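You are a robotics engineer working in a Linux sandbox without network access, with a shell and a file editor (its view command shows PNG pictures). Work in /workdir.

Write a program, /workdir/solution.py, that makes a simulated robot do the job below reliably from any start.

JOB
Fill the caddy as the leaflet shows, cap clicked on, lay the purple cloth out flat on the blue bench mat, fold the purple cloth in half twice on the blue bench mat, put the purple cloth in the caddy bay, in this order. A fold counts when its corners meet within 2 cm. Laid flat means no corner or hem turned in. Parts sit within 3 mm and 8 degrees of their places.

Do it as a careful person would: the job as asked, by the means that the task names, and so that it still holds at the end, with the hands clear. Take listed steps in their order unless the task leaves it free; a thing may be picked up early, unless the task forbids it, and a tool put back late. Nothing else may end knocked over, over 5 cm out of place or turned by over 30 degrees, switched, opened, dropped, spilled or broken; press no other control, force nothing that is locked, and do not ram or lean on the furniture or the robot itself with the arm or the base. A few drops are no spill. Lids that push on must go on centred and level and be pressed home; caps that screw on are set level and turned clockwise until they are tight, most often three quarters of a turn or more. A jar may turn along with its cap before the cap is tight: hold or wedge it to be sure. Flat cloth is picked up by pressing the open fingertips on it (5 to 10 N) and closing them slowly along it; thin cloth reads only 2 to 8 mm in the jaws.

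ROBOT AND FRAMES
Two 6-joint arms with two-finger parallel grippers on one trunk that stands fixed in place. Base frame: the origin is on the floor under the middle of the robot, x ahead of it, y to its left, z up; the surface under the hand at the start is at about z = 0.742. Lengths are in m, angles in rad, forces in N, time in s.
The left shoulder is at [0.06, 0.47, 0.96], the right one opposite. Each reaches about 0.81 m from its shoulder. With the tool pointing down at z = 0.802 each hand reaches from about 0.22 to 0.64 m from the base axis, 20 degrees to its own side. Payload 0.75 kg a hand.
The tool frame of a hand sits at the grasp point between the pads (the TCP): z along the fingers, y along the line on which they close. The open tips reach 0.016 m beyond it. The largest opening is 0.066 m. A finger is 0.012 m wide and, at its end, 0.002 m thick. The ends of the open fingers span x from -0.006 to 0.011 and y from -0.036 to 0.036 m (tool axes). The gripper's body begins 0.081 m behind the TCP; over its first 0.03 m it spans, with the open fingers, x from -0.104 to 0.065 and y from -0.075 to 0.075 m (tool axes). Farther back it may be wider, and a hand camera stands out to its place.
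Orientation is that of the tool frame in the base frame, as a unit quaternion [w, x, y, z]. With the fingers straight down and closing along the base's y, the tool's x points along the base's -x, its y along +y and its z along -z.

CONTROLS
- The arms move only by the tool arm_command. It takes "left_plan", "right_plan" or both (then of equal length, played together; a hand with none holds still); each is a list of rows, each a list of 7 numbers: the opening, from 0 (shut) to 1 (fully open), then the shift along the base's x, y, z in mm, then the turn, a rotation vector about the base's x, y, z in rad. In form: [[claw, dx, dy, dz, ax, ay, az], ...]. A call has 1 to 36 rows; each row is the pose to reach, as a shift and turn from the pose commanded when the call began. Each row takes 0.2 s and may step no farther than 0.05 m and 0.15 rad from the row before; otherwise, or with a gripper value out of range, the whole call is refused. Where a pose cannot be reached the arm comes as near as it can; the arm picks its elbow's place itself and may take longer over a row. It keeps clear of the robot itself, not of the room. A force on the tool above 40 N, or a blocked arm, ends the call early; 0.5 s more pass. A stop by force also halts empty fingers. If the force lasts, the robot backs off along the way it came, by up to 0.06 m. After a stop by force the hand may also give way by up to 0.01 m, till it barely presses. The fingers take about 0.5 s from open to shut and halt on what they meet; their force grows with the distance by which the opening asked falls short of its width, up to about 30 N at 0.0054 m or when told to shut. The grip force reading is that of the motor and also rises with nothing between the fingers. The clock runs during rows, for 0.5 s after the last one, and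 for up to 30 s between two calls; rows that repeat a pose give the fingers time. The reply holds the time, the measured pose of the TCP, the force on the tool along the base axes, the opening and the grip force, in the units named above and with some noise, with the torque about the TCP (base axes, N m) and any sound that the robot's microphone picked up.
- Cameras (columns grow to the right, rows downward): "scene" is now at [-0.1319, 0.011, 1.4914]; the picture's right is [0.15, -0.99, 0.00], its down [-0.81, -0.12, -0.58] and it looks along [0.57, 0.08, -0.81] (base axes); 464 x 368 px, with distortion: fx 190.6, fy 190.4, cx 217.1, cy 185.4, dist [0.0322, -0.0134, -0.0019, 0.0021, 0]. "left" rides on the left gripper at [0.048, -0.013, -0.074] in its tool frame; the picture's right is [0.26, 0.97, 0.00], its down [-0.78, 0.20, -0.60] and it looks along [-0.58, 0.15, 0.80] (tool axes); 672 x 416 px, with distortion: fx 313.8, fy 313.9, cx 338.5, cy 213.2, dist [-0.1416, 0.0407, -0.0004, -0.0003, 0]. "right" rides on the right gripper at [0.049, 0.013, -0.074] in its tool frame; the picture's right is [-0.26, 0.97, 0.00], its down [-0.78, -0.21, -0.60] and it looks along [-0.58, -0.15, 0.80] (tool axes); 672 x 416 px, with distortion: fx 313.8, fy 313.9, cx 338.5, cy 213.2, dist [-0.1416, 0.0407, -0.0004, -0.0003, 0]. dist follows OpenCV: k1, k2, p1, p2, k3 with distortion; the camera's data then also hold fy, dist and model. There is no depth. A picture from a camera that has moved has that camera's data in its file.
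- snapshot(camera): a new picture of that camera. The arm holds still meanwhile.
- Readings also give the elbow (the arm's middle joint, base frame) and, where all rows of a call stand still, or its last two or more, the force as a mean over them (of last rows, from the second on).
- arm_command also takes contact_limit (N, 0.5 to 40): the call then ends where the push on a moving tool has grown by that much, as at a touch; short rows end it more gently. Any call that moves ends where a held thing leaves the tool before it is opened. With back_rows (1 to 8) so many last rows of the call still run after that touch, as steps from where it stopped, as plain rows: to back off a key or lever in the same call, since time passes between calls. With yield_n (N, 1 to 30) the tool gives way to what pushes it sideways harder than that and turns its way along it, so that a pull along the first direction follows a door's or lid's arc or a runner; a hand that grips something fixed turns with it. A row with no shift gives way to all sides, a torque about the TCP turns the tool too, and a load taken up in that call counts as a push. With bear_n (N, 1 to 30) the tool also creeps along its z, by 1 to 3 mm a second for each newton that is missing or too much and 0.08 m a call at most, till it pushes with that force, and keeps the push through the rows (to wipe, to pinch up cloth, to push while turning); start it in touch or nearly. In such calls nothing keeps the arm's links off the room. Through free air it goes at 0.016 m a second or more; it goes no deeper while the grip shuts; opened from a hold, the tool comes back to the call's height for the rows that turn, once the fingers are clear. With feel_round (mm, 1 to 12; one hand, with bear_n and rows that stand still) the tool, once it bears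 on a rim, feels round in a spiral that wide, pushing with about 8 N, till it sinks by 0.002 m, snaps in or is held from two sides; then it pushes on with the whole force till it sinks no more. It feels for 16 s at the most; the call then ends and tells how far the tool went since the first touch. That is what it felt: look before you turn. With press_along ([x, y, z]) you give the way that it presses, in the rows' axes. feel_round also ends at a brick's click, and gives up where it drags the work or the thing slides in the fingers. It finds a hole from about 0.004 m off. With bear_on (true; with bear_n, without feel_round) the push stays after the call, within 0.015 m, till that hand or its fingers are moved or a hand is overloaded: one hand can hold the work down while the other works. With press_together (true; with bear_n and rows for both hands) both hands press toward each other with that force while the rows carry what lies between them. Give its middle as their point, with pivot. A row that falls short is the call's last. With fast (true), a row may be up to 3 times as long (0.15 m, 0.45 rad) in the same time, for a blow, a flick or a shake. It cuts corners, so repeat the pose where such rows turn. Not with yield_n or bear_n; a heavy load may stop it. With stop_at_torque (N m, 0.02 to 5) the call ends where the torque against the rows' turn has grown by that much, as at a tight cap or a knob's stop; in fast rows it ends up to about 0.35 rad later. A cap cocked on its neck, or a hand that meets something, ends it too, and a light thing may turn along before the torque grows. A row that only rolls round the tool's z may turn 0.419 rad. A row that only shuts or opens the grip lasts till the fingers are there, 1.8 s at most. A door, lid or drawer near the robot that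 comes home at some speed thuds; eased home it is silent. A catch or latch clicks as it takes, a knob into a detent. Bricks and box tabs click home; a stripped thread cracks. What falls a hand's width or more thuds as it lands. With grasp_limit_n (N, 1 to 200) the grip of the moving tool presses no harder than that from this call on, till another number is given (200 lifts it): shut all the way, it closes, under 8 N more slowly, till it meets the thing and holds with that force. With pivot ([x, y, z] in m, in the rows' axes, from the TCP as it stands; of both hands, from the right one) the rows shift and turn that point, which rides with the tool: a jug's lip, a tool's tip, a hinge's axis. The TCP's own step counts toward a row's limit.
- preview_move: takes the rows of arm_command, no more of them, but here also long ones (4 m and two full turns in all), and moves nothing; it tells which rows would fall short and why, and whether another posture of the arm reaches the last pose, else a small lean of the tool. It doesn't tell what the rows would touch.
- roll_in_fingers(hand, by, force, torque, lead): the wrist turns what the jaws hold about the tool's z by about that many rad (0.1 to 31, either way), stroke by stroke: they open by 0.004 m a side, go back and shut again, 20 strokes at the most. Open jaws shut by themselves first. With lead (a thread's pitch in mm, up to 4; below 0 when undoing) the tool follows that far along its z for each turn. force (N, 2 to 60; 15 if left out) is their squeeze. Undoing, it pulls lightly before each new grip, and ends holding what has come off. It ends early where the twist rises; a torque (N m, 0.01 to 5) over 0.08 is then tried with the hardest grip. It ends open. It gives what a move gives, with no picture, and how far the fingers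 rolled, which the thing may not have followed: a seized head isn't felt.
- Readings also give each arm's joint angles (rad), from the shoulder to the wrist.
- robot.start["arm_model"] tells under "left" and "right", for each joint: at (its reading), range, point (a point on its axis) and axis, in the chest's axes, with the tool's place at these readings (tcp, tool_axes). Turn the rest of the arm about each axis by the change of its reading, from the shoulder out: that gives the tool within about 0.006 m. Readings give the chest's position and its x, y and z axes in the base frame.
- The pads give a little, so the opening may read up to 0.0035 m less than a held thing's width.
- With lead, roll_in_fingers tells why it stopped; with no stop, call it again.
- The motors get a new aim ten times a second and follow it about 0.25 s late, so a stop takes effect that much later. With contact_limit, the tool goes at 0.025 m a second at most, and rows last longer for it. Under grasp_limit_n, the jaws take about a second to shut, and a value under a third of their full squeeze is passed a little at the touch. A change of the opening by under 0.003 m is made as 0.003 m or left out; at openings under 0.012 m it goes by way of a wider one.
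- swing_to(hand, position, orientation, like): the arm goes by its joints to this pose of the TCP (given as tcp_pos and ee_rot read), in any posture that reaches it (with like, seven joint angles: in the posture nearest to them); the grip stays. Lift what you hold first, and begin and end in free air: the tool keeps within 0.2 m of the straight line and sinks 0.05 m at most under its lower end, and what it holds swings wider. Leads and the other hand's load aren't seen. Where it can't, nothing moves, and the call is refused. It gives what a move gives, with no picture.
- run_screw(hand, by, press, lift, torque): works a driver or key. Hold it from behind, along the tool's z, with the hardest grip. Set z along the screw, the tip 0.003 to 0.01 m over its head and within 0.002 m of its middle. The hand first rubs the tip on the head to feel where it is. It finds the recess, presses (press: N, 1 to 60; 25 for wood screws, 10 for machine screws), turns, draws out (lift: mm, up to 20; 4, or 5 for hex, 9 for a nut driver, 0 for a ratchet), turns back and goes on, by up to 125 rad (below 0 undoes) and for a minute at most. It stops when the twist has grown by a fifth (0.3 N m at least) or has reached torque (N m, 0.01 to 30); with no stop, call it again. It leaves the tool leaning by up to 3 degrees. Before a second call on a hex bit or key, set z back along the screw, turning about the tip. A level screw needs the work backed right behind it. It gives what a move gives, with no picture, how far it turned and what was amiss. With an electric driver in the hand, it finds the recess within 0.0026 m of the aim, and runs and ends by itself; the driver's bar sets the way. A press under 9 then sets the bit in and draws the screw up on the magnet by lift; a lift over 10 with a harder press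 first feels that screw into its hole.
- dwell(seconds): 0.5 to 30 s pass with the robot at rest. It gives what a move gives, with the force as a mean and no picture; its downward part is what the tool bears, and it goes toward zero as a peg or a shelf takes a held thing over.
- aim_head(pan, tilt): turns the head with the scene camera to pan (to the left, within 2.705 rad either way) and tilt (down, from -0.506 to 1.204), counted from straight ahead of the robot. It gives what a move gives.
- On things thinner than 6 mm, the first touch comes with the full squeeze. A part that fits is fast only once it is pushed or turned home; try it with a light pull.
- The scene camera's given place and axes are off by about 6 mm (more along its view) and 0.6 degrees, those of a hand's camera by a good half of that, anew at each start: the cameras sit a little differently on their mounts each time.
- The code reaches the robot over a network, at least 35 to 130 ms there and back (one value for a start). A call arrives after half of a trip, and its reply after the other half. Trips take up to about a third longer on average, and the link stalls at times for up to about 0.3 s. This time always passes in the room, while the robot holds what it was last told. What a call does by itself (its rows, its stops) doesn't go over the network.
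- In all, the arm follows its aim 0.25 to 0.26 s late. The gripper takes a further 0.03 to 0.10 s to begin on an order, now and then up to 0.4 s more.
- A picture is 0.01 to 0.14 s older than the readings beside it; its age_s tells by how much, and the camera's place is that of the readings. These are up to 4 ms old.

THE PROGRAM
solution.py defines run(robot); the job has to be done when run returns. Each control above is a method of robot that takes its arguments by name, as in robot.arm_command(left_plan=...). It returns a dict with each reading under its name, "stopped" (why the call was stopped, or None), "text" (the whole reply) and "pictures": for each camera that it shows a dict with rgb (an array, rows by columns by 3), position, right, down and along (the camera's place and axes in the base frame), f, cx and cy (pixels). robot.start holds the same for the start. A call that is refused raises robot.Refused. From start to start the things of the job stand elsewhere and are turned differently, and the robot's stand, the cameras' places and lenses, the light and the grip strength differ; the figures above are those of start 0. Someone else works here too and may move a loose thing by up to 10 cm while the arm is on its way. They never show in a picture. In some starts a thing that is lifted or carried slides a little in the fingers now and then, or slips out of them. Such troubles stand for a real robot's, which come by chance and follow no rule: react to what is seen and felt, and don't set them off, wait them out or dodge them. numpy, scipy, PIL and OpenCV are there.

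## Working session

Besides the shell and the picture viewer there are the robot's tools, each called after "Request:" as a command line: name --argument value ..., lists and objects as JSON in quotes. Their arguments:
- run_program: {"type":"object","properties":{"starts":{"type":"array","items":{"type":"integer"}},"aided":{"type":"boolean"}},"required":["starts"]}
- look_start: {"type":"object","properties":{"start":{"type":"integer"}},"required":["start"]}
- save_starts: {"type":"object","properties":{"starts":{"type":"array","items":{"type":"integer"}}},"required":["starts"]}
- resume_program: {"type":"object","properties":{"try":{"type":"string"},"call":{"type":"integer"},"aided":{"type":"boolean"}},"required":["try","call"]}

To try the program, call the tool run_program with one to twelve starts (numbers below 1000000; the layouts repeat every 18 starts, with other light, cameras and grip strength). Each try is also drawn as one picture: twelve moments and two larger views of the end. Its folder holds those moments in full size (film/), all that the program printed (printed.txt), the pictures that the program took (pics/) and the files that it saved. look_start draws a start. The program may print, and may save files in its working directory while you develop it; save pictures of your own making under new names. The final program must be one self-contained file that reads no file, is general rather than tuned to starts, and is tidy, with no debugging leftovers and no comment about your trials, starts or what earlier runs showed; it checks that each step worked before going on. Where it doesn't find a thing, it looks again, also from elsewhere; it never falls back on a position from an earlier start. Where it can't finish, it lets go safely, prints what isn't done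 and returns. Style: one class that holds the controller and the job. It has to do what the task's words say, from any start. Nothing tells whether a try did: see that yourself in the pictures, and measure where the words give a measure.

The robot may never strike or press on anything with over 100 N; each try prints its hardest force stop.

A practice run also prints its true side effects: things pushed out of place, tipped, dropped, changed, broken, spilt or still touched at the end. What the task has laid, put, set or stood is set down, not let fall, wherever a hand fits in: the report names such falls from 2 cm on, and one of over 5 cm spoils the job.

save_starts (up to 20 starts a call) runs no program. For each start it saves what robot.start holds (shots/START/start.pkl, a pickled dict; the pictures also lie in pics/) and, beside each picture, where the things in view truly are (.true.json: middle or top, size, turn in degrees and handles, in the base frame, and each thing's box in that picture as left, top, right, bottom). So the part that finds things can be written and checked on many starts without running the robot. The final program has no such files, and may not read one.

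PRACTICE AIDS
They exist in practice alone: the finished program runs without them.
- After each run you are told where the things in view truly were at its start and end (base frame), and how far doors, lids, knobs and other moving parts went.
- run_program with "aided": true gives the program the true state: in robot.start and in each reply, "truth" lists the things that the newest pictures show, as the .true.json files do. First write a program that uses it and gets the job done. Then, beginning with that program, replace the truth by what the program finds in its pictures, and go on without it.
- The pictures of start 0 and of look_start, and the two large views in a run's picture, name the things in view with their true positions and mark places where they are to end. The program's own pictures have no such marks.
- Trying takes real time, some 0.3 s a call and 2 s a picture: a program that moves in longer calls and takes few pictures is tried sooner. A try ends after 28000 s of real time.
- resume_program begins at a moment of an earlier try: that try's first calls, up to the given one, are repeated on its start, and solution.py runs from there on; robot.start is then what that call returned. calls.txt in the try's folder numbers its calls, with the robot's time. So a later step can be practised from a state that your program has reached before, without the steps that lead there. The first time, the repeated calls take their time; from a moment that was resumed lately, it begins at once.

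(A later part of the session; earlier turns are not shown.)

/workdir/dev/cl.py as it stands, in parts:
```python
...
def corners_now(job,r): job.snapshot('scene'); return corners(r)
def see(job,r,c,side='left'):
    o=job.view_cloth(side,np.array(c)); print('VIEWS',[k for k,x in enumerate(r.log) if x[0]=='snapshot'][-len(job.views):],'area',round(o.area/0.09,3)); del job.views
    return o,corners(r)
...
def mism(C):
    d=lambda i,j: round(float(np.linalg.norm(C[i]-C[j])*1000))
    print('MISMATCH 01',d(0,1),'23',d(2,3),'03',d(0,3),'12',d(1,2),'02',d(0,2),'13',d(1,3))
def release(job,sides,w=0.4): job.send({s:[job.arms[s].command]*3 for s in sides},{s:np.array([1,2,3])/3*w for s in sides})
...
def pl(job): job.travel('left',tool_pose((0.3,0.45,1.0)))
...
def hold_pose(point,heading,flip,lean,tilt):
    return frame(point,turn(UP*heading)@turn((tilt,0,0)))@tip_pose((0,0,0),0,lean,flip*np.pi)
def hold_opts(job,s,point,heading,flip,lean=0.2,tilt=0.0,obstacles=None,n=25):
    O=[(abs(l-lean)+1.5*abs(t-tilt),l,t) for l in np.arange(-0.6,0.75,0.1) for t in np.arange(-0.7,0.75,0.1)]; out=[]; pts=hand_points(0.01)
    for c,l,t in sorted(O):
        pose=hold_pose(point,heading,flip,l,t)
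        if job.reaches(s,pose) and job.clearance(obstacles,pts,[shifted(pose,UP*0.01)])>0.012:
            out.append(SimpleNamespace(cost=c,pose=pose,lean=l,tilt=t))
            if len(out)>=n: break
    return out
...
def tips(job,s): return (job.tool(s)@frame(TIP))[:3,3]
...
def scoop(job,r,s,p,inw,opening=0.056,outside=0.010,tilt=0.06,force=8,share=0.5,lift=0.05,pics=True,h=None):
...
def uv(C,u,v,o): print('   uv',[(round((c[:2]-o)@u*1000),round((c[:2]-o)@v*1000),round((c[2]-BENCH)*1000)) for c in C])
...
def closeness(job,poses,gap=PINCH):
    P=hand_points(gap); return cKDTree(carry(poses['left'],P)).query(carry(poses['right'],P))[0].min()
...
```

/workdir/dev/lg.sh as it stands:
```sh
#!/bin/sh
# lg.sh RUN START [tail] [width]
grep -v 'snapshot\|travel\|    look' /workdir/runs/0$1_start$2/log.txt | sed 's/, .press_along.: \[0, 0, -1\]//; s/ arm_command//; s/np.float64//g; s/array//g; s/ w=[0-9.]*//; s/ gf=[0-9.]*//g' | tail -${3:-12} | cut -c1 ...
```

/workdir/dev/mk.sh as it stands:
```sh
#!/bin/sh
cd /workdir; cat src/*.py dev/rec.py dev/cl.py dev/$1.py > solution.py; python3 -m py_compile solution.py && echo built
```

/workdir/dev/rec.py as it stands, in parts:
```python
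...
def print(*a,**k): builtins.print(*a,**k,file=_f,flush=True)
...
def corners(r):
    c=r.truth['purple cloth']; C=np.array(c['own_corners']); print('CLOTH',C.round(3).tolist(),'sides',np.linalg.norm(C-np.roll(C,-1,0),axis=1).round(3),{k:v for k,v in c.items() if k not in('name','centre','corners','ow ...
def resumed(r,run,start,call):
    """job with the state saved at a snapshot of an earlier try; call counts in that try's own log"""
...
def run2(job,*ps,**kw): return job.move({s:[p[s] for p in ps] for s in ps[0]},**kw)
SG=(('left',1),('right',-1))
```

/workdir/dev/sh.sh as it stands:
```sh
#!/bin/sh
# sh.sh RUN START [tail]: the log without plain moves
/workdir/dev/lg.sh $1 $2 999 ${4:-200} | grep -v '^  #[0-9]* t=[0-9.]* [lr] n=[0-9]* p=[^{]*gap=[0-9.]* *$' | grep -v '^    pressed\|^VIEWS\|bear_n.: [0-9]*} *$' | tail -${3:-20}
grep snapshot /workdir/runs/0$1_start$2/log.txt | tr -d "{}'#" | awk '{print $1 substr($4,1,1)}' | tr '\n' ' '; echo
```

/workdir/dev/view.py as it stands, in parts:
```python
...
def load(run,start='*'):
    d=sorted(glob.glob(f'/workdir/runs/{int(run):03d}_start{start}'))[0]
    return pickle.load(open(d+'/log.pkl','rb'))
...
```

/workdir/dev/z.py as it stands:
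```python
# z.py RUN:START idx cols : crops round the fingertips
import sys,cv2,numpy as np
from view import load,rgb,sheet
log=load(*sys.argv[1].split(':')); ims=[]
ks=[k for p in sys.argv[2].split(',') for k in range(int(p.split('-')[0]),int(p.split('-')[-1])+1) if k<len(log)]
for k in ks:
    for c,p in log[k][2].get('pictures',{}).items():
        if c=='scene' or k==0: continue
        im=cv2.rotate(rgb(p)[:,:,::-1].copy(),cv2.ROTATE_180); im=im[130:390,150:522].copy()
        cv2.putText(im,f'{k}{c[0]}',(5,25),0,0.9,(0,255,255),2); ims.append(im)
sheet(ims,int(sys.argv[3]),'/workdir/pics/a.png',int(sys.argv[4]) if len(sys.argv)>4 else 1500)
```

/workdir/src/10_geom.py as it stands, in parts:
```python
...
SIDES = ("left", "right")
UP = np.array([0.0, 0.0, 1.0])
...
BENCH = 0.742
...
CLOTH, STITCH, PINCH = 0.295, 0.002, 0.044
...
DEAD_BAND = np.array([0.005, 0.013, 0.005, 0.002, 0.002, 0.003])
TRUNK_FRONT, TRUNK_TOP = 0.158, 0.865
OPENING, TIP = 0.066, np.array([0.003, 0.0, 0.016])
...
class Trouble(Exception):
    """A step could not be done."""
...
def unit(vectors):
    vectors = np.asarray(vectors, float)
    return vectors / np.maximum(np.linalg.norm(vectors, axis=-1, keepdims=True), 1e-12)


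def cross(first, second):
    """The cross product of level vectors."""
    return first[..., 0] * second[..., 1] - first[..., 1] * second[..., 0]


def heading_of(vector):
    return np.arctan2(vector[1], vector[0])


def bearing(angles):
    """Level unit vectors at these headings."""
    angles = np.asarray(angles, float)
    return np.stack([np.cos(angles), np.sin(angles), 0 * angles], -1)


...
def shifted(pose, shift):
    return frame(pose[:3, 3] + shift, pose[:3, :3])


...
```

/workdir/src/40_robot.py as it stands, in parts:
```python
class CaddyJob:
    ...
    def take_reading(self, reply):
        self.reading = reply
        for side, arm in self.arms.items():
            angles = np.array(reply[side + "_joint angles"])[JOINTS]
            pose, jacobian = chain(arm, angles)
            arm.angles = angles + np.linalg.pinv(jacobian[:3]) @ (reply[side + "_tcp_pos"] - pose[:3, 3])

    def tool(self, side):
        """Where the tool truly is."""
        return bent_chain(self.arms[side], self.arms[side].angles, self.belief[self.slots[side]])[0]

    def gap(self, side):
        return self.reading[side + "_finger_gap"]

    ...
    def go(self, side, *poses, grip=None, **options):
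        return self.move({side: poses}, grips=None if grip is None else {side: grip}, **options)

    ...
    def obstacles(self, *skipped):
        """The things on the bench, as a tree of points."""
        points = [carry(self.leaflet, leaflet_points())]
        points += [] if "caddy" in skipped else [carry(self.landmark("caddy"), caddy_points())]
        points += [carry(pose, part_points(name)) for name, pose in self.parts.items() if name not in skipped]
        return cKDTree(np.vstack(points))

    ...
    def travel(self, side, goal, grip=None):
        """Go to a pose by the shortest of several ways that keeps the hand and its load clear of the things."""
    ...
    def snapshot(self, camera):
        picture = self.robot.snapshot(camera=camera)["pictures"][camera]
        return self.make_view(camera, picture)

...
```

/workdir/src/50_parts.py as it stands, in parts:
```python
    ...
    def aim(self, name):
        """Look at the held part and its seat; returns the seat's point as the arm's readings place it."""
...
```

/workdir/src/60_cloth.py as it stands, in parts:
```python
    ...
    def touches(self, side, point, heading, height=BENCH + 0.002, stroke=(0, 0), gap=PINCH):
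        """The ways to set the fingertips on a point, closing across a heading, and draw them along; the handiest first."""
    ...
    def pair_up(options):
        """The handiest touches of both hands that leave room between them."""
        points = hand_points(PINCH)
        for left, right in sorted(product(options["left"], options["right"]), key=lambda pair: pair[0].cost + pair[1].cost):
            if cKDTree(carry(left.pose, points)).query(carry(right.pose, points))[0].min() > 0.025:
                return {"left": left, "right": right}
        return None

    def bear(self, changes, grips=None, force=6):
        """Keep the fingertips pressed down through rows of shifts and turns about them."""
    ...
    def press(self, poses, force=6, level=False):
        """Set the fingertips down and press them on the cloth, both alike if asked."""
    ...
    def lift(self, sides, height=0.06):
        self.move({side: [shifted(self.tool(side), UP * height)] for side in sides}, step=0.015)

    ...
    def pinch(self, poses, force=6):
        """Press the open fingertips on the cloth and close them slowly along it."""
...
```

View /workdir/pics/a.png

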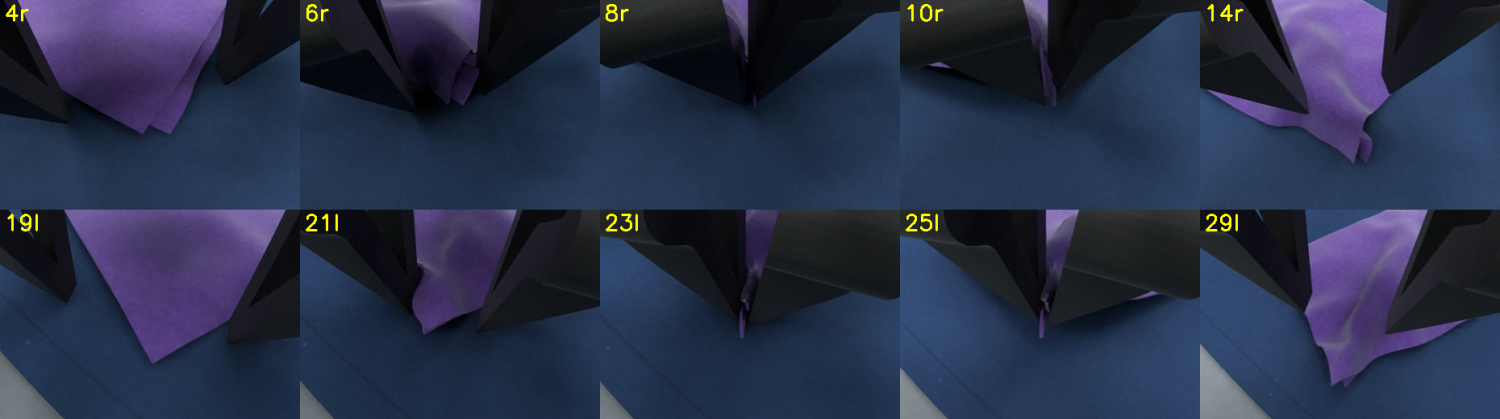

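```bash
cd /workdir; cat >> dev/cl.py <<'E'
def opts(job,s,point,heading,flip,aim,ob,n=25):
    """aim: level part of the fingers' direction"""
    h=bearing(heading)[:2]; return hold_opts(job,s,point,heading,flip,np.arcsin(aim@h),np.arcsin(cross(h,aim)),ob,n)
def twog(job,H,c,yaw,half,z,inward=0.5,trail=0.0):
    """H: side -> (heading relative to yaw, flip); yaw from the left tips to the right tips; trail>0: fingers point to the left of yaw"""
    ob=job.obstacles(); d=bearing(yaw); n=bearing(yaw+np.pi/2)[:2]; c=np.r_[c,BENCH+z]
    T=job.pair_up({s:opts(job,s,c-sg*d*half,yaw+H[s][0],H[s][1],sg*inward*d[:2]+trail*n,ob) for s,sg in SG})
    if T is None: raise Trouble(f'no pair {c} {yaw}')
    return {s:t.pose for s,t in T.items()}
def laydown3(job,H,half,end,Y,way=1,length=0.135,via=2,tilt=0.3,h=0.018,inward=0.5):
    d=way*bearing(Y+np.pi/2)[:2]; end=np.array(end); a=end-(length+0.03)*d
    l,rr=tips(job,'left'),tips(job,'right'); c=(l+rr)[:2]/2; y0=heading_of(rr-l); Z=length+0.03
    W=[twog(job,H,c,y0,half,0.07,inward)]+[twog(job,H,c+(a-c)*i/via,y0+(Y-y0)*i/via,half,Z,inward) for i in range(via+1)]
    run2(job,*W,step=0.02); mism(corners_now(job,job.robot))
    for s in SIDES: job.snapshot(s)
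    run2(job,twog(job,H,a+0.02*d,Y,half,length-0.005,inward),twog(job,H,end-0.04*d,Y,half,0.04,inward,-tilt*way),twog(job,H,end,Y,half,h,inward,-tilt*way),step=0.015)
    mism(corners_now(job,job.robot))
    release(job,SIDES); job.lift(SIDES,0.07)
def fold2n(job,r,N,M,end,opening=0.05,inset=0.014):
    v=unit(M-N); u=np.array([-v[1],v[0]]); job.u,job.v,job.N=u,v,N; Y=heading_of(v); ob=job.obstacles()
    L=scoop(job,r,'left',N,v,opening=opening,outside=0.007,tilt=0.06,force=7,lift=0.03); uv(corners(r),u,v,N); uv([tips(job,'left')],u,v,N)
    p=tips(job,'left')-np.r_[v,0]*0.012; p[2]=BENCH+0.02
    job.go('left',opts(job,'left',p,L.heading,L.flip,0.55*v,ob,1)[0].pose,step=0.015)
    R=job.pair_up({'left':[SimpleNamespace(cost=0,pose=job.tool('left'))],'right':job.touches('right',M-v*inset,Y+np.pi)})['right']; print(R.flip,R.lean)
    job.travel('right',shifted(R.pose,UP*0.05),grip=PINCH/OPENING); job.snapshot('right'); job.pinch({'right':R.pose}); uv([tips(job,'left'),tips(job,'right')],u,v,N); job.snapshot('right')
    H={'left':(L.heading-Y,L.flip),'right':(np.pi,R.flip)}; job.H=H
    laydown3(job,H,(0.1475-inset-(opening-0.007)+0.004)/2,end,Y,way=-1); job.snapshot('right'); uv(corners(r),u,v,N); pl(job)
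    o,C=see(job,r,np.array(end)+0.07*u,'right'); mism(C)
E
grep -m3 -A4 "rect" runs/040_start1/log.txt | cut -c1-200
cat > dev/e32.py <<'E'
def main(r):
    job=resumed(r,40,1,10); C=corners(r); mism(C)
    N=C[:,:2].mean(0)+(0.003,-0.001); u=unit((C[0]+C[3]-C[1]-C[2])[:2]); v=np.array([u[1],-u[0]])
    fold2n(job,r,N,N+v*0.1475,(0.35,-0.10))
E
dev/mk.sh e32
```

```text
   rect [ 0.3644 -0.0026] 0.305 0.155 [0.3975 0.9176]
[[ 0.356   0.165 ]
 [ 0.2445 -0.1146]
 [ 0.3756 -0.1682]
 [ 0.4915  0.1012]]
built
```

Request:
resume_program --try "040_start1" --call 107 --aided true

```text
start 1: the program ran to its end; ended at 231 s after 12 calls; force stops 0; side effects: cc cloth is still touched; picture: runs/056_start1/film.png
truly, at the start (base frame, m): screen cleaner bottle middle [0.648, -0.327, 0.791], turned -80.0 degrees; swab tube middle [0.531, -0.343, 0.784], turned -100.0 degrees; dust brush middle [0.499, -0.453, 0.793], turned -108.0 degrees; spray cap middle [0.611, -0.434, 0.756], turned 99.0 degrees; purple cloth middle [0.441, 0.315, 0.755], its own corners [[0.45, 0.382, 0.748], [0.411, 0.316, 0.741], [0.44, 0.197, 0.741], [0.53, 0.372, 0.741]], 24% lying open; blue bench mat top [0.455, -0.15, 0.742], turned -90.0 degrees; caddy bay top [0.301, -0.335, 0.746], turned -90.0 degrees; cleaning caddy middle [0.335, -0.335, 0.757], turned -90.0 degrees; slim battery middle [0.53, -0.665, 0.756], turned -90.0 degrees
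truly, at the end (base frame, m): screen cleaner bottle middle [0.648, -0.327, 0.791], turned -80.0 degrees; swab tube middle [0.531, -0.343, 0.784], turned -100.0 degrees; spray cap middle [0.611, -0.434, 0.756], turned 99.0 degrees; purple cloth middle [0.352, -0.003, 0.752], its own corners [[0.334, 0.15, 0.744], [0.239, -0.078, 0.745], [0.24, -0.08, 0.743], [0.338, 0.144, 0.743]], 44% lying open; blue bench mat top [0.455, -0.15, 0.742], turned -90.0 degrees; caddy bay top [0.301, -0.335, 0.746], turned -90.0 degrees; cleaning caddy middle [0.335, -0.335, 0.757], turned -90.0 degrees; leaflet middle [0.69, -0.021, 0.875], turned -98.0 degrees
ecent call last):
  File "solution.py", line 1209, in run
    try: main(r)
         ~~~~^^^
  File "solution.py", line 1527, in main
    fold2n(job,r,N,N+v*0.1475,(0.35,-0.10))
    ~~~~~~^^^^^^^^^^^^^^^^^^^^^^^^^^^^^^^^^
  File "solution.py", line 1519, in fold2n
    R=job.pair_up({'left':[SimpleNamespace(cost=0,pose=job.tool('left'))],'right':job.touches('right',M-v*inset,Y+np.pi)})['right']; print(R.flip,R.lean)
      ~~~~~~~~~~~~~~~~~~~~~~~~~~~~~~~~~~~~~~~~~~~~~~~~~~~~~~~~~~~~~~~~~~~~~~~~~~~~~~~~~~~~~~~~~~~~~~~~~~~~~~~~~~~~~~~~~~~~^^^^^^^^^
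TypeError: 'NoneType' object is not subscriptable
```

```bash
cd /workdir; dev/sh.sh 56 1 30 | head -22; cd dev; python3 z.py 56:1 0-40 5
```

```text
CLOTH [[0.354, 0.164, 0.744], [0.24, -0.106, 0.746], [0.241, -0.116, 0.743], [0.354, 0.159, 0.743]] sides [0.293 0.01  0.297 0.005] {'top_z': 0.755, 'lies_open': 0.51}
MISMATCH 01 293 23 297 03 5 12 10 02 302 13 288
SCOOP left [0.3169 0.0173 0.744 ] 1.18 1 -0.1
   hem [0.2951 0.0265 0.745 ] gap 0.0501
   outer -5.0 inner 45.6 z 0.7 tilt 0.064 gap 0.0506
   outer 15.3 inner 42.3 z -0.2 tilt 0.057 gap 0.027
   outer 41.2 inner 44.5 z 0.3 tilt 0.059 gap 0.0033
CLOTH [[0.337, 0.149, 0.745], [0.243, -0.08, 0.746], [0.243, -0.082, 0.743], [0.342, 0.146, 0.743]] sides [0.248 0.004 0.249 0.006] {'top_z': 0.782, 'lies_open': 0.44}
   uv [(129, -14, 3), (-118, -13, 4), (-120, -12, 1), (128, -8, 1)]
   uv [(-5, 37, 15)]
Traceback (most recent call last):
  File "solution.py", line 1209, in run
    try: main(r)
         ~~~~^^^
  File "solution.py", line 1527, in main
    fold2n(job,r,N,N+v*0.1475,(0.35,-0.10))
    ~~~~~~^^^^^^^^^^^^^^^^^^^^^^^^^^^^^^^^^
  File "solution.py", line 1519, in fold2n
    R=job.pair_up({'left':[SimpleNamespace(cost=0,pose=job.tool('left'))],'right':job.touches('right',M-v*inset,Y+np.pi)})['right']; print(R.flip,R.lean)
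      ~~~~~~~~~~~~~~~~~~~~~~~~~~~~~~~~~~~~~~~~~~~~~~~~~~~~~~~~~~~~~~~~~~~~~~~~~~~~~~~~~~~~~~~~~~~~~~~~~~~~~~~~~~~~~~~~~~~~^^^^^^^^^
TypeError: 'NoneType' object is not subscriptable
2l 5l 7l 9l 11l 
```

View /workdir/pics/a.png

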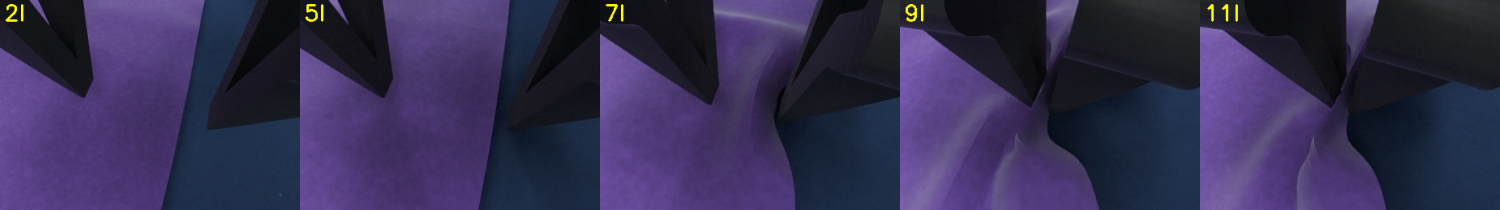

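```bash
cd /workdir; cat dev/off.py | head -22; tail -5 runs/056_start1/log.txt | head -1 >/dev/null; grep "#1[0-2]" runs/056_start1/log.txt | cut -c1-220
```

```text
import sys,glob,pickle,json,time; sys.path.insert(0,'/workdir/dev')
from view import load,sheet,rgb as getrgb
exec(''.join(open(f).read() for f in sorted(glob.glob('/workdir/src/*.py'))))
np.set_printoptions(precision=4,suppress=True,linewidth=200)
def views_of(job,log):
    for k,(n,kw,r) in enumerate(log):
        if 'left_tcp_pos' in r: job.take_reading(r)
        if n=='snapshot':
            for c,p in r['pictures'].items():
                p=dict(p,rgb=getrgb(p)); v=job.make_view(c,p); v.k=k; v.truth=r.get('truth'); v.raw=p['rgb']; yield v
def draw(v,fit=None,scale=1):
    im=cv2.resize(v.raw[...,::-1].copy(),None,fx=scale,fy=scale,interpolation=cv2.INTER_CUBIC)
    if fit is not None:
        for u,h,iv in zip(fit.pixels,fit.heed,fit.in_view):
            if iv: cv2.circle(im,tuple(((u+0.5)*scale-0.5).round().astype(int).tolist()),1,(0,255,0) if h>0.4 else (0,0,255),-1)
    return im
TN={'bottle':'screen cleaner bottle','cap':'spray cap','tube':'swab tube','brush':'dust brush'}
def truth_of(log):
    T={}
    for n,kw,r in log[::-1]:
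        for t in r.get('truth') or []: T[t['name']]=t
    return T
  #10 t=228.9 arm_command l n=5 p=[0.3272, 0.0045, 0.7772] F=[0.0, -0.3, -2.0] gap=0.0032 gf=23.6  w=9.4 
  #11 snapshot {'camera': 'left'}
  #12 t=230.7 arm_command l n=5 p=[0.313, 0.0096, 0.7823] F=[1.8, -4.0, -1.8] gap=0.0032 gf=24.0  w=8.1 
```

```bash
cd /workdir; cat > dev/dry.py <<'E'
import sys,os,glob; os.makedirs('/tmp/dry',exist_ok=True); os.chdir('/tmp/dry')
exec(''.join(open(f).read() for f in sorted(glob.glob('/workdir/src/*.py'))+['/workdir/dev/rec.py','/workdir/dev/cl.py']))
print=builtins.print
def dry(run,start,call):
    r=SimpleNamespace(truth={}); job=resumed(r,run,start,call); job.take_reading(job.reading); return job,r
E
cd dev; python3 - <<'E'
exec(open('dry.py').read())
job,r=dry(56,1,12); u,v,N=job.u,job.v,job.N; M=N+v*0.1475; Y=heading_of(v)
print(job.tool('left'))
for t in job.touches('right',M-v*0.014,Y+np.pi): print(t.flip,round(t.lean,1),closeness(job,{'left':job.tool('left'),'right':t.pose}))
print([(round(o.lean,1),round(o.tilt,1)) for o in opts(job,'left',np.r_[N+v*0.025,BENCH+0.02],1.18,1,0.55*v,job.obstacles(),8)])
E
```

```text
[[ 0.393   0.8755  0.2813  0.316 ]
 [ 0.9195 -0.3751 -0.1174  0.0073]
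 [ 0.0027  0.3048 -0.9524  0.7793]
 [ 0.      0.      0.      1.    ]]
1 -0.1 0.002836546067828121
0 0.1 0.005226634226068561
1 -0.0 0.010494599322006255
1 -0.2 0.003030301320194702
0 -0.0 0.002230510900888042
1 0.1 0.014225084096483378
0 0.2 0.0033500167678424224
1 -0.3 0.0011868249322256426
0 -0.1 0.004003939629101903
1 -0.4 0.0030323669360652235
0 -0.2 0.004615355636600623
0 -0.3 0.003998142195259683
1 -0.5 0.003269810539750315
0 -0.4 0.0024032260875390837
1 -0.6 0.0011923172425968495
0 -0.5 0.003285597660048287
0 -0.6 0.0022338383104501818
[(np.float64(-0.0), np.float64(-0.4)), (np.float64(-0.1), np.float64(-0.4)), (np.float64(0.1), np.float64(-0.4)), (np.float64(-0.0), np.float64(-0.3)), (np.float64(-0.2), np.float64(-0.4)), (np.float64(0.2), np.float64(-0.4)), (np.float64(-0.1), np.float64(-0.3)), (np.float64(0.1), np.float64(-0.3))]
```

```bash
cd /workdir; sed -i 's/query(carry(right.pose, points))\[0\].min() > 0.025/query(carry(right.pose, points))[0].min() > HAND_ROOM/' src/60_cloth.py; sed -i 's/^TRUNK_FRONT, TRUNK_TOP = 0.158, 0.865/TRUNK_FRONT, TRUNK_TOP, HAND_ROOM = 0.158, 0.865, 0.025/' src/10_geom.py
cat > dev/e33.py <<'E'
HAND_ROOM=0.014
def main(r):
    job=resumed(r,56,1,11); u,v,N=job.u,job.v,job.N; M=N+v*0.1475; Y=heading_of(v); ob=job.obstacles(); inset=0.014; end=(0.36,-0.10)
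    p=tips(job,'left')-np.r_[v,0]*0.010; p[2]=BENCH+0.02
    job.go('left',hold_pose(p,1.18,1,0.0,-0.48),step=0.015)
    R=job.pair_up({'left':[SimpleNamespace(cost=0,pose=job.tool('left'))],'right':[t for t in job.touches('right',M-v*inset,Y+np.pi) if t.flip==1]})['right']; print(R.flip,R.lean)
    job.travel('right',shifted(R.pose,UP*0.05),grip=PINCH/OPENING); job.snapshot('right'); job.pinch({'right':R.pose}); uv([tips(job,'left'),tips(job,'right')],u,v,N); job.snapshot('right')
    H={'left':(1.18-Y,1),'right':(np.pi,R.flip)}; job.H=H
    laydown3(job,H,0.052,end,Y-0.2,way=-1,inward=0.45); job.snapshot('right'); uv(corners(r),u,v,N); pl(job)
    o,C=see(job,r,np.array(end)+0.07*u,'right'); mism(C)
E
dev/mk.sh e33
```

```text
built
```

Request:
resume_program --try "056_start1" --call 118 --aided true

```text
start 1: the program ran to its end; ended at 278 s after 23 calls; force stops 0; side effects: none; picture: runs/057_start1/film.png
truly, at the start (base frame, m): screen cleaner bottle middle [0.648, -0.327, 0.791], turned -80.0 degrees; swab tube middle [0.531, -0.343, 0.784], turned -100.0 degrees; dust brush middle [0.499, -0.453, 0.793], turned -108.0 degrees; spray cap middle [0.611, -0.434, 0.756], turned 99.0 degrees; purple cloth middle [0.441, 0.315, 0.755], its own corners [[0.45, 0.382, 0.748], [0.411, 0.316, 0.741], [0.44, 0.197, 0.741], [0.53, 0.372, 0.741]], 24% lying open; blue bench mat top [0.455, -0.15, 0.742], turned -90.0 degrees; caddy bay top [0.301, -0.335, 0.746], turned -90.0 degrees; cleaning caddy middle [0.335, -0.335, 0.757], turned -90.0 degrees; slim battery middle [0.53, -0.665, 0.756], turned -90.0 degrees
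truly, at the end (base frame, m): screen cleaner bottle middle [0.648, -0.327, 0.791], turned -80.0 degrees; swab tube middle [0.531, -0.343, 0.784], turned -100.0 degrees; dust brush middle [0.499, -0.453, 0.793], turned -108.0 degrees; spray cap middle [0.611, -0.434, 0.756], turned 99.0 degrees; purple cloth middle [0.358, -0.057, 0.751], its own corners [[0.38, 0.056, 0.744], [0.293, 0.001, 0.743], [0.297, 0.009, 0.744], [0.381, 0.052, 0.743]], 30% lying open; blue bench mat top [0.455, -0.15, 0.742], turned -90.0 degrees; caddy bay top [0.301, -0.335, 0.746], turned -90.0 degrees; red scrap tray middle [0.38, 0.57, 0.754], turned -90.0 degrees; cleaning caddy middle [0.335, -0.335, 0.757], turned -90.0 degrees; leaflet middle [0.69, -0.021, 0.875], turned -98.0 degrees; grey bumper middle [0.314, 0.795, 0.771], turned -90.0 degrees; phone bezel middle [0.38, 0.795, 0.77], turned -90.0 degrees; cracked display middle [0.38, 0.795, 0.768], turned -90.0 degrees; rugged phone body middle [0.38, 0.795, 0.763], turned -90.0 degrees
```

```bash
cd /workdir; dev/sh.sh 57 1 30 | grep -v CLOTH; python3 dev/view.py 57:1 9-40 4 1600
```

```text
1 -1.1102230246251565e-16
    pinched [(([ 1.8,  0.7, -2.7,  0.8,  2.7, -7.8]), 0.0027)]
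   uv [(-7, 27, 26), (2, 135, 11)]
MISMATCH 01 65 23 72 03 21 12 5 02 60 13 77
MISMATCH 01 101 23 93 03 5 12 9 02 93 13 100
   uv [(60, 61, 2), (-24, 2, 1), (-15, 3, 2), (57, 64, 1)]
MISMATCH 01 103 23 94 03 4 12 9 02 95 13 102
3r 9r 11s 12l 13r 15s 18r 21r 23r 
```

View /workdir/pics/a.png

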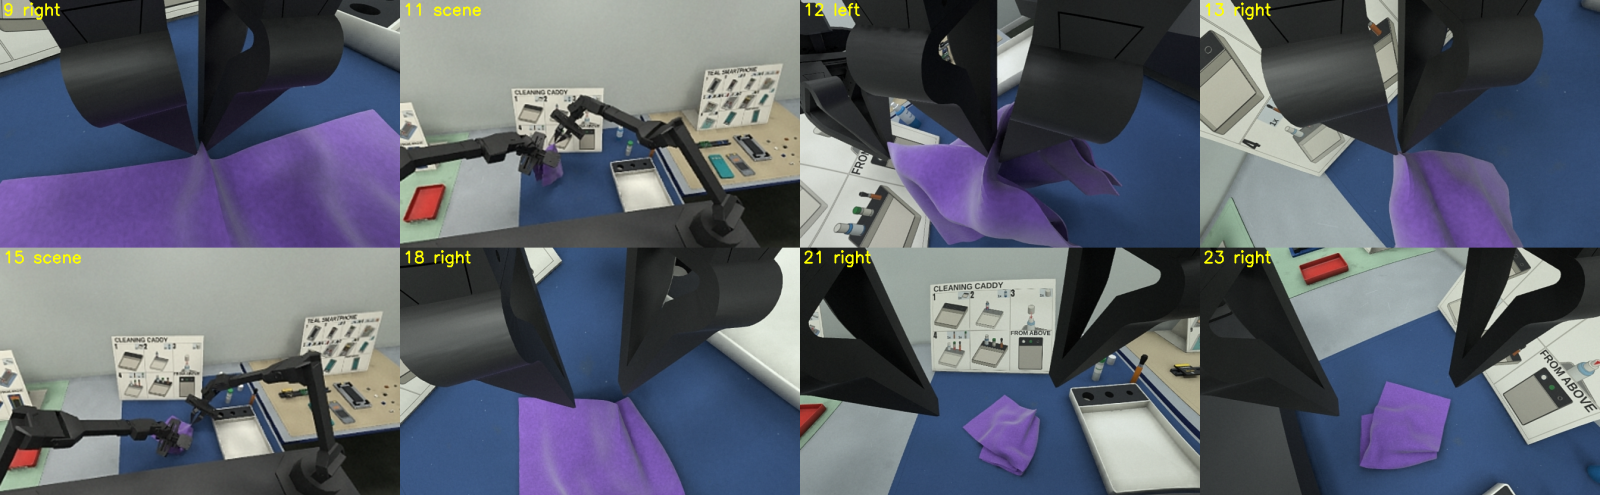

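```bash
cd /workdir; cat >> dev/cl.py <<'E'
def sq_opts(job,s,P,d,depth,offs=(0,0.2,-0.2,0.35,-0.35),gap=0.058):
    out=[]
    for o in offs:
        for t in job.touches(s,P[:2]+d[:2]*depth,heading_of(d)+o,height=BENCH,gap=gap): t.cost+=1.5*abs(o); out.append(t)
    return sorted(out,key=lambda t:t.cost)
def shut(job,sides,force=8):
    for _ in range(4):
        gaps={s:job.gap(s) for s in sides}; n=int(max(gaps.values())/0.0045)+1
        if job.bear({s:np.zeros((n+1,6)) for s in sides},{s:np.r_[np.linspace(g/OPENING,0,n+1)[1:],0] for s,g in gaps.items()},force): break
def classic(job,r,A,B,depth=0.017,yaw=1.0,gap=0.058):
    """A, B: side -> corner taken, corner aimed at"""
    u=unit(sum(B[s]-A[s] for s in SIDES)); v=unit(A['right']-A['left']); ob=job.obstacles()
    D={s:unit(u+sg*v) for s,sg in SG}; E={s:unit(-u+sg*v) for s,sg in SG}
    O={s:sq_opts(job,s,A[s],D[s],depth,gap=gap) for s in SIDES}; print([len(o) for o in O.values()])
    T=job.pair_up(O); print('   pair',[(t.point,round(t.heading,2),t.flip,round(t.lean,1),round(t.cost,2)) for t in T.values()])
    W=[]
    for f,z,w in ((0.0,0.025,0),(0.15,0.06,0.1),(0.35,0.10,0.35),(0.5,0.11,0.55),(0.7,0.085,0.8),(0.9,0.04,1),(1,0.016,1)):
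        P={}
        for s,sg in SG:
            p=np.r_[T[s].point[:2]*(1-f)+f*(B[s]+E[s]*depth),BENCH+z]; h=T[s].heading+w*yaw*np.arcsin(np.clip(cross(D[s],E[s]),-1,1))
            P[s]=opts(job,s,p,h,T[s].flip,sg*0.25*v,ob)
        Q=job.pair_up(P); print('   way',f,[len(x) for x in P.values()],Q and [(round(t.lean,1),round(t.tilt,1)) for t in Q.values()]); W.append(Q)
    if r is None: return
    for s in SIDES[::-1]: job.travel(s,shifted(T[s].pose,UP*0.05),grip=gap/OPENING)
    job.press({s:T[s].pose for s in SIDES},8,level=True)
    for s in SIDES: job.snapshot(s)
    shut(job,SIDES); job.lift(SIDES,0.025)
    for s in SIDES: job.snapshot(s)
    mism(corners(r)); W=[{s:Q[s].pose for s in SIDES} for Q in W]
    run2(job,*W[1:4],step=0.015)
    for s in SIDES: job.snapshot(s)
    run2(job,*W[4:],step=0.015)
    for s in SIDES: job.snapshot(s)
    mism(corners(r)); release(job,SIDES,0.4); job.lift(SIDES,0.06); pl(job)
    o,C=see(job,r,(B['left']+B['right'])/2-0.07*u,'right'); mism(C)
E
cd dev; python3 - <<'E'
exec(open('dry.py').read())
job,r=dry(40,1,10)
A={'left':np.array([0.2435,-0.112]),'right':np.array([0.3756,-0.1682])}; B={'left':np.array([0.357,0.161]),'right':np.array([0.4915,0.1012])}
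classic(job,None,A,B)
E
```

```text
[7, 126]Traceback (most recent call last):
  File "<stdin>", line 4, in <module>
  File "<string>", line 1538, in classic
AttributeError: 'NoneType' object has no attribute 'values'
```

```bash
cd /workdir; python3 - <<'E'
s=open('dev/cl.py').read()
s=s.replace("""    T=job.pair_up(O); print('   pair',[(t.point,round(t.heading,2),t.flip,round(t.lean,1),round(t.cost,2)) for t in T.values()])
    W=[]
    for f,z,w""","""    first='left' if len(O['left'])<len(O['right']) else 'right'; second=SIDES[first=='left']; T={first:O[first][0]}; t=T[first]
    Q=job.pair_up({first:opts(job,first,t.point+UP*0.02,t.heading,t.flip,dict(SG)[first]*0.5*v,ob,60),second:O[second]}); T[second]=Q[second]; away=Q[first]
    print('   pair',first,[(t.point,round(t.heading,2),t.flip,round(t.lean,1),round(t.cost,2)) for t in T.values()],away.lean,away.tilt)
    W=[]
    for f,z,w""")
s=s.replace("""    for s in SIDES[::-1]: job.travel(s,shifted(T[s].pose,UP*0.05),grip=gap/OPENING)
    job.press({s:T[s].pose for s in SIDES},8,level=True)
    for s in SIDES: job.snapshot(s)
    shut(job,SIDES); job.lift(SIDES,0.025)
""","""    for s in (first,second):
        job.travel(s,shifted(T[s].pose,UP*0.05),grip=gap/OPENING); job.press({s:T[s].pose},8,level=True); job.snapshot(s)
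        shut(job,[s]); job.lift([s],0.025)
        if s==first: job.go(s,away.pose,step=0.015)
""").replace("P[s]=opts(job,s,p,h,T[s].flip,sg*0.25*v,ob)","P[s]=opts(job,s,p,h,T[s].flip,sg*0.35*v,ob,50)")
open('dev/cl.py','w').write(s)
E
cd dev; time python3 - <<'E'
exec(open('dry.py').read())
job,r=dry(40,1,10); HAND_ROOM=0.014
A={'left':np.array([0.2435,-0.112]),'right':np.array([0.3756,-0.1682])}; B={'left':np.array([0.357,0.161]),'right':np.array([0.4915,0.1012])}
classic(job,None,A,B)
E
```

```text
[7, 126]
   pair left [(array([ 0.2593, -0.1056,  0.742 ]), np.float64(0.73), 1, np.float64(-0.4), np.float64(1.04)), (array([ 0.3692, -0.1524,  0.742 ]), np.float64(1.96), 1, np.float64(0.4), np.float64(0.7))] -0.5 -0.20000000000000007
   way 0.0 [13, 50] [(np.float64(-0.6), np.float64(-0.3)), (np.float64(0.3), np.float64(0.2))]
   way 0.15 [44, 50] [(np.float64(-0.0), np.float64(-0.3)), (np.float64(0.3), np.float64(0.2))]
   way 0.35 [50, 50] [(np.float64(0.3), np.float64(-0.2)), (np.float64(0.3), np.float64(0.1))]
   way 0.5 [50, 50] [(np.float64(0.3), np.float64(-0.1)), (np.float64(0.3), np.float64(-0.1))]
   way 0.7 [50, 50] [(np.float64(0.4), np.float64(-0.0)), (np.float64(-0.0), np.float64(-0.3))]
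   way 0.9 [50, 27] [(np.float64(0.5), np.float64(0.2)), (np.float64(-0.4), np.float64(-0.3))]
   way 1 [50, 12] [(np.float64(0.4), np.float64(0.1)), (np.float64(-0.5), np.float64(-0.5))]
real	0m5.247s
user	0m5.343s
sys	0m0.104s
```

```bash
cd /workdir; cat > dev/e34.py <<'E'
HAND_ROOM=0.014
def main(r):
    job=resumed(r,40,1,10)
    A={'left':np.array([0.2435,-0.112]),'right':np.array([0.3756,-0.1682])}; B={'left':np.array([0.357,0.161]),'right':np.array([0.4915,0.1012])}
    classic(job,r,A,B)
E
dev/mk.sh e34
```

```text
built
```

Request:
resume_program --try "040_start1" --call 107 --aided true

```text
start 1: the program ran to its end; ended at 282 s after 29 calls; force stops 0; side effects: none; picture: runs/058_start1/film.png
truly, at the start (base frame, m): screen cleaner bottle middle [0.648, -0.327, 0.791], turned -80.0 degrees; swab tube middle [0.531, -0.343, 0.784], turned -100.0 degrees; dust brush middle [0.499, -0.453, 0.793], turned -108.0 degrees; spray cap middle [0.611, -0.434, 0.756], turned 99.0 degrees; purple cloth middle [0.441, 0.315, 0.755], its own corners [[0.45, 0.382, 0.748], [0.411, 0.316, 0.741], [0.44, 0.197, 0.741], [0.53, 0.372, 0.741]], 24% lying open; blue bench mat top [0.455, -0.15, 0.742], turned -90.0 degrees; caddy bay top [0.301, -0.335, 0.746], turned -90.0 degrees; cleaning caddy middle [0.335, -0.335, 0.757], turned -90.0 degrees; slim battery middle [0.53, -0.665, 0.756], turned -90.0 degrees
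truly, at the end (base frame, m): screen cleaner bottle middle [0.648, -0.327, 0.791], turned -80.0 degrees; swab tube middle [0.531, -0.343, 0.784], turned -100.0 degrees; dust brush middle [0.499, -0.453, 0.793], turned -108.0 degrees; spray cap middle [0.611, -0.434, 0.756], turned 99.0 degrees; purple cloth middle [0.382, 0.076, 0.75], its own corners [[0.341, 0.151, 0.745], [0.366, 0.182, 0.769], [0.349, 0.164, 0.755], [0.343, 0.149, 0.743]], 23% lying open; blue bench mat top [0.455, -0.15, 0.742], turned -90.0 degrees; caddy bay top [0.301, -0.335, 0.746], turned -90.0 degrees; red scrap tray middle [0.38, 0.57, 0.754], turned -90.0 degrees; leaflet middle [0.69, -0.021, 0.875], turned -98.0 degrees; cleaning caddy middle [0.335, -0.335, 0.757], turned -90.0 degrees; grey bumper middle [0.314, 0.795, 0.771], turned -90.0 degrees; phone bezel middle [0.38, 0.795, 0.77], turned -90.0 degrees; cracked display middle [0.38, 0.795, 0.768], turned -90.0 degrees; rugged phone body middle [0.38, 0.795, 0.763], turned -90.0 degrees; orange bumper middle [0.446, 0.795, 0.771], turned -90.0 degrees
```

```bash
cd /workdir; dev/sh.sh 58 1 30 | grep -v "way\|pair" | cut -c1-160; python3 dev/view.py 58:1 1-50 4 1600
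```

```text
[7, 126]
  #1 t=223.6 l n=23 p=[0.2597, -0.0772, 0.8052] F=[-3.4, 6.4, 0.5] gap=0.0581  left hand out of reach, approached as far as the arm can: row 21 (row 21: the arm
  #6 t=238.5 l n=4 p=[0.2588, -0.1115, 0.7725] F=[-1.1, 1.6, -0.8] gap=0.003  left hand out of reach, approached as far as the arm can: row 3 (row 3: the arm wo
  #8 t=241.6 r n=24 p=[0.3314, -0.0778, 0.9683] F=[4.1, 5.7, 0.8] gap=0.058  right hand out of reach, approached as far as the arm can: row 4 (row 4: the arm wo
CLOTH [[0.34, 0.151, 0.744], [0.257, -0.099, 0.791], [0.241, -0.116, 0.768], [0.343, 0.149, 0.743]] sides [0.268 0.033 0.285 0.004] {'top_z': 0.791, 'lies_open'
MISMATCH 01 268 23 285 03 4 12 33 02 286 13 267
CLOTH [[0.341, 0.152, 0.745], [0.344, 0.158, 0.786], [0.349, 0.155, 0.751], [0.343, 0.149, 0.743]] sides [0.042 0.035 0.012 0.004] {'top_z': 0.789, 'lies_open':
MISMATCH 01 42 23 12 03 4 12 35 02 10 13 44
CLOTH [[0.341, 0.151, 0.745], [0.366, 0.182, 0.769], [0.349, 0.164, 0.755], [0.343, 0.149, 0.743]] sides [0.046 0.028 0.02  0.003] {'top_z': 0.779, 'lies_open':
MISMATCH 01 46 23 20 03 3 12 28 02 18 13 48
4l 12r 15l 16r 18l 19r 21l 22r 27r 29r 
```

View /workdir/pics/a.png

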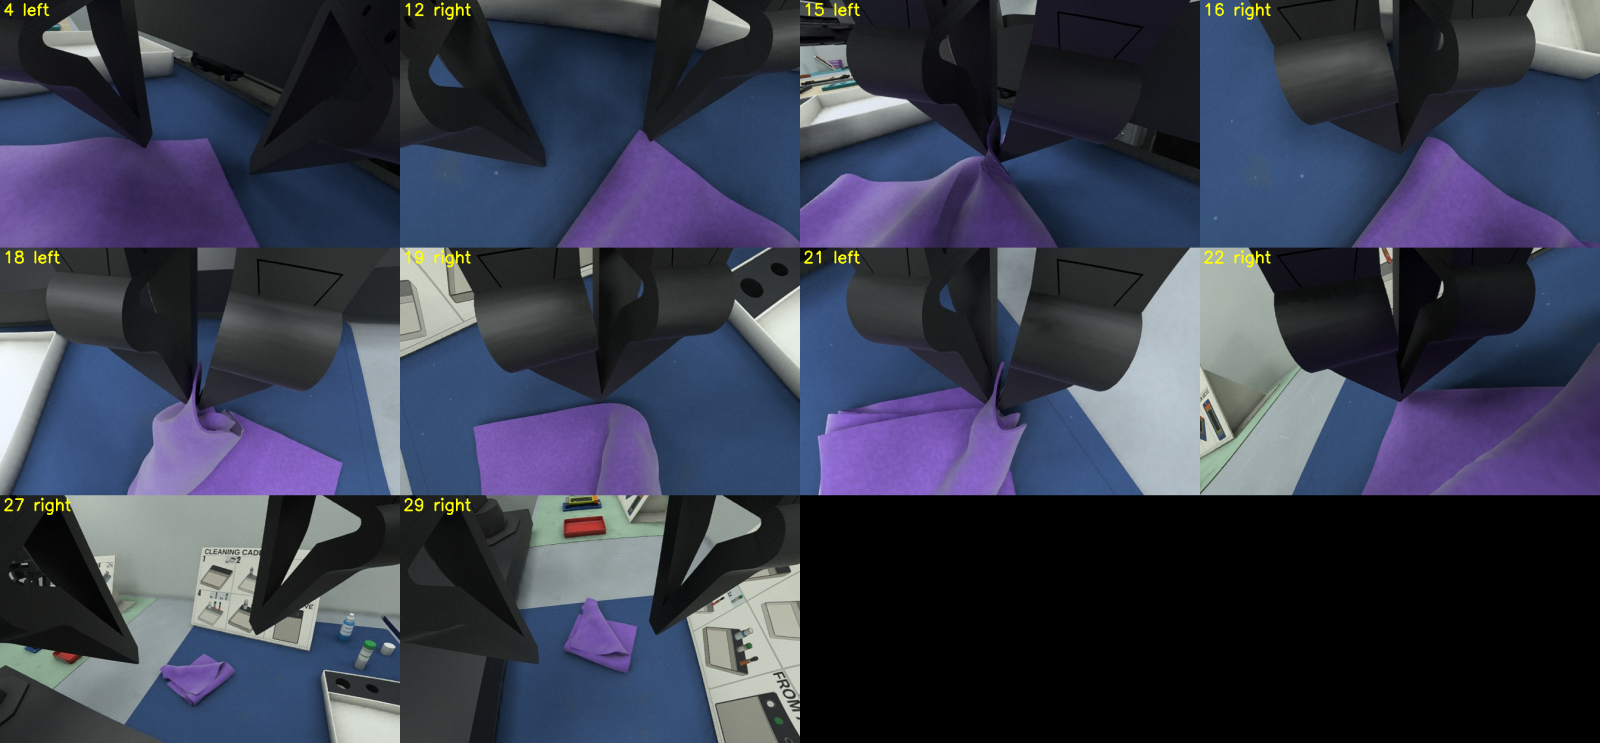

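```bash
cd /workdir; grep -h "out of reach" runs/058_start1/log.txt | sed 's/.*as the arm can//' | cut -c1-200; grep -ho "(row [0-9]*: the arm[^)]*)" runs/*/log.txt | sed 's/row [0-9]*//; s/[0-9.]\+/N/g' | sort | uniq -c | sort -rn | head -5; python3 - <<'E'
import json,glob,numpy as np
for s in range(18):
    T={t['name']:t for f in glob.glob(f'shots/{s}/pics/*scene*.true.json') for t in (lambda j: j if isinstance(j,list) else j['things'])(json.load(open(f)))}
    m=T['blue bench mat']; L=T['leaflet']; 
    if s==0: print(L,m)
    c=np.array(L.get('middle',L.get('centre'))); a=np.radians(L['turn']+90) if 'turn' in L else 0
    print(s,m.get('top'),c[:2],{k:v for k,v in L.items() if 'turn' in k or 'yaw' in k})
E
```

```text
: row 21 (row 21: the arm would meet the other arm; short by 0.01 m and 0.035 rad)
: row 3 (row 3: the arm would meet the other arm; short by 0.005 m and 0.0 rad)
: row 4 (row 4: the arm would meet the other arm; short by 0.008 m and 0.087 rad)
     16 (: the arm would meet the robot's body; short by N m and N rad; no clear posture reaches the last pose from here)
     12 (: the arm is stretched; short by N m and N rad)
      5 (: the arm can't take that pose from this posture; short by N m and N rad)
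      3 (: the arm would meet the robot's body; short by N m and N rad)
      3 (: the arm would meet the other arm; short by N m and N rad)Traceback (most recent call last):
  File "<stdin>", line 4, in <module>
KeyError: 'leaflet'
```

```bash
cd /workdir; python3 - <<'E'
import json,glob,numpy as np
for s in range(18):
    T={t['name']:t for f in glob.glob(f'shots/{s}/pics/*.true.json') for t in (lambda j: j if isinstance(j,list) else j['things'])(json.load(open(f)))}
    m=T['blue bench mat']; L=[t for n,t in T.items() if 'leaflet' in n]
    if s==1: print(L)
    print(s,m.get('top'),[(t['name'],t['centre'][:2],[v for k,v in t.items() if 'turn' in k or 'yaw' in k]) for t in L])
E
cat dev/lay.py
```

```text
0 [0.555, -0.1, 0.742] []
[]
1 [0.455, -0.15, 0.742] []
2 [0.455, -0.15, 0.742] [('leaflet', [0.657, -0.084], [-105.0])]
3 [0.505, -0.2, 0.742] []
4 [0.455, -0.15, 0.742] [('leaflet', [0.646, -0.018], [-89.0])]
5 [0.555, -0.25, 0.742] []
6 [0.455, -0.25, 0.742] [('leaflet', [0.649, -0.087], [-100.0])]
7 [0.455, -0.15, 0.742] [('leaflet', [0.688, -0.062], [-93.0])]
8 [0.455, -0.2, 0.742] [('leaflet', [0.678, -0.149], [-90.0])]
9 [0.455, -0.15, 0.742] [('leaflet', [0.72, -0.133], [-91.0])]
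10 [0.555, -0.15, 0.742] []
11 [0.555, -0.1, 0.742] []
12 [0.455, -0.1, 0.742] []
13 [0.455, -0.25, 0.742] [('leaflet', [0.637, -0.143], [-96.0])]
14 [0.455, -0.15, 0.742] [('leaflet', [0.581, -0.005], [-87.0])]
15 [0.455, -0.15, 0.742] []
16 [0.555, -0.1, 0.742] [('leaflet', [0.744, 0.037], [-103.0])]
17 [0.505, -0.2, 0.742] [('leaflet', [0.742, -0.181], [-90.0])]
import json,glob,numpy as np
np.set_printoptions(precision=3,suppress=True,linewidth=250)
for s in range(18):
    T={}
    for f in glob.glob(f'/workdir/shots/{s}/pics/*.true.json'):
        for t in json.load(open(f))['things']: T[t['name']]=t
    m=T['blue bench mat']['top']; c=T['purple cloth']
    L=[t for n,t in T.items() if 'leaf' in n or 'instr' in n]
    print(s,'mat',m[:2],'leaf',[(t['centre'][:2],t['yaw']) for t in L],'corners',np.array(c['own_corners']).round(2).tolist())
print(T.keys())
```

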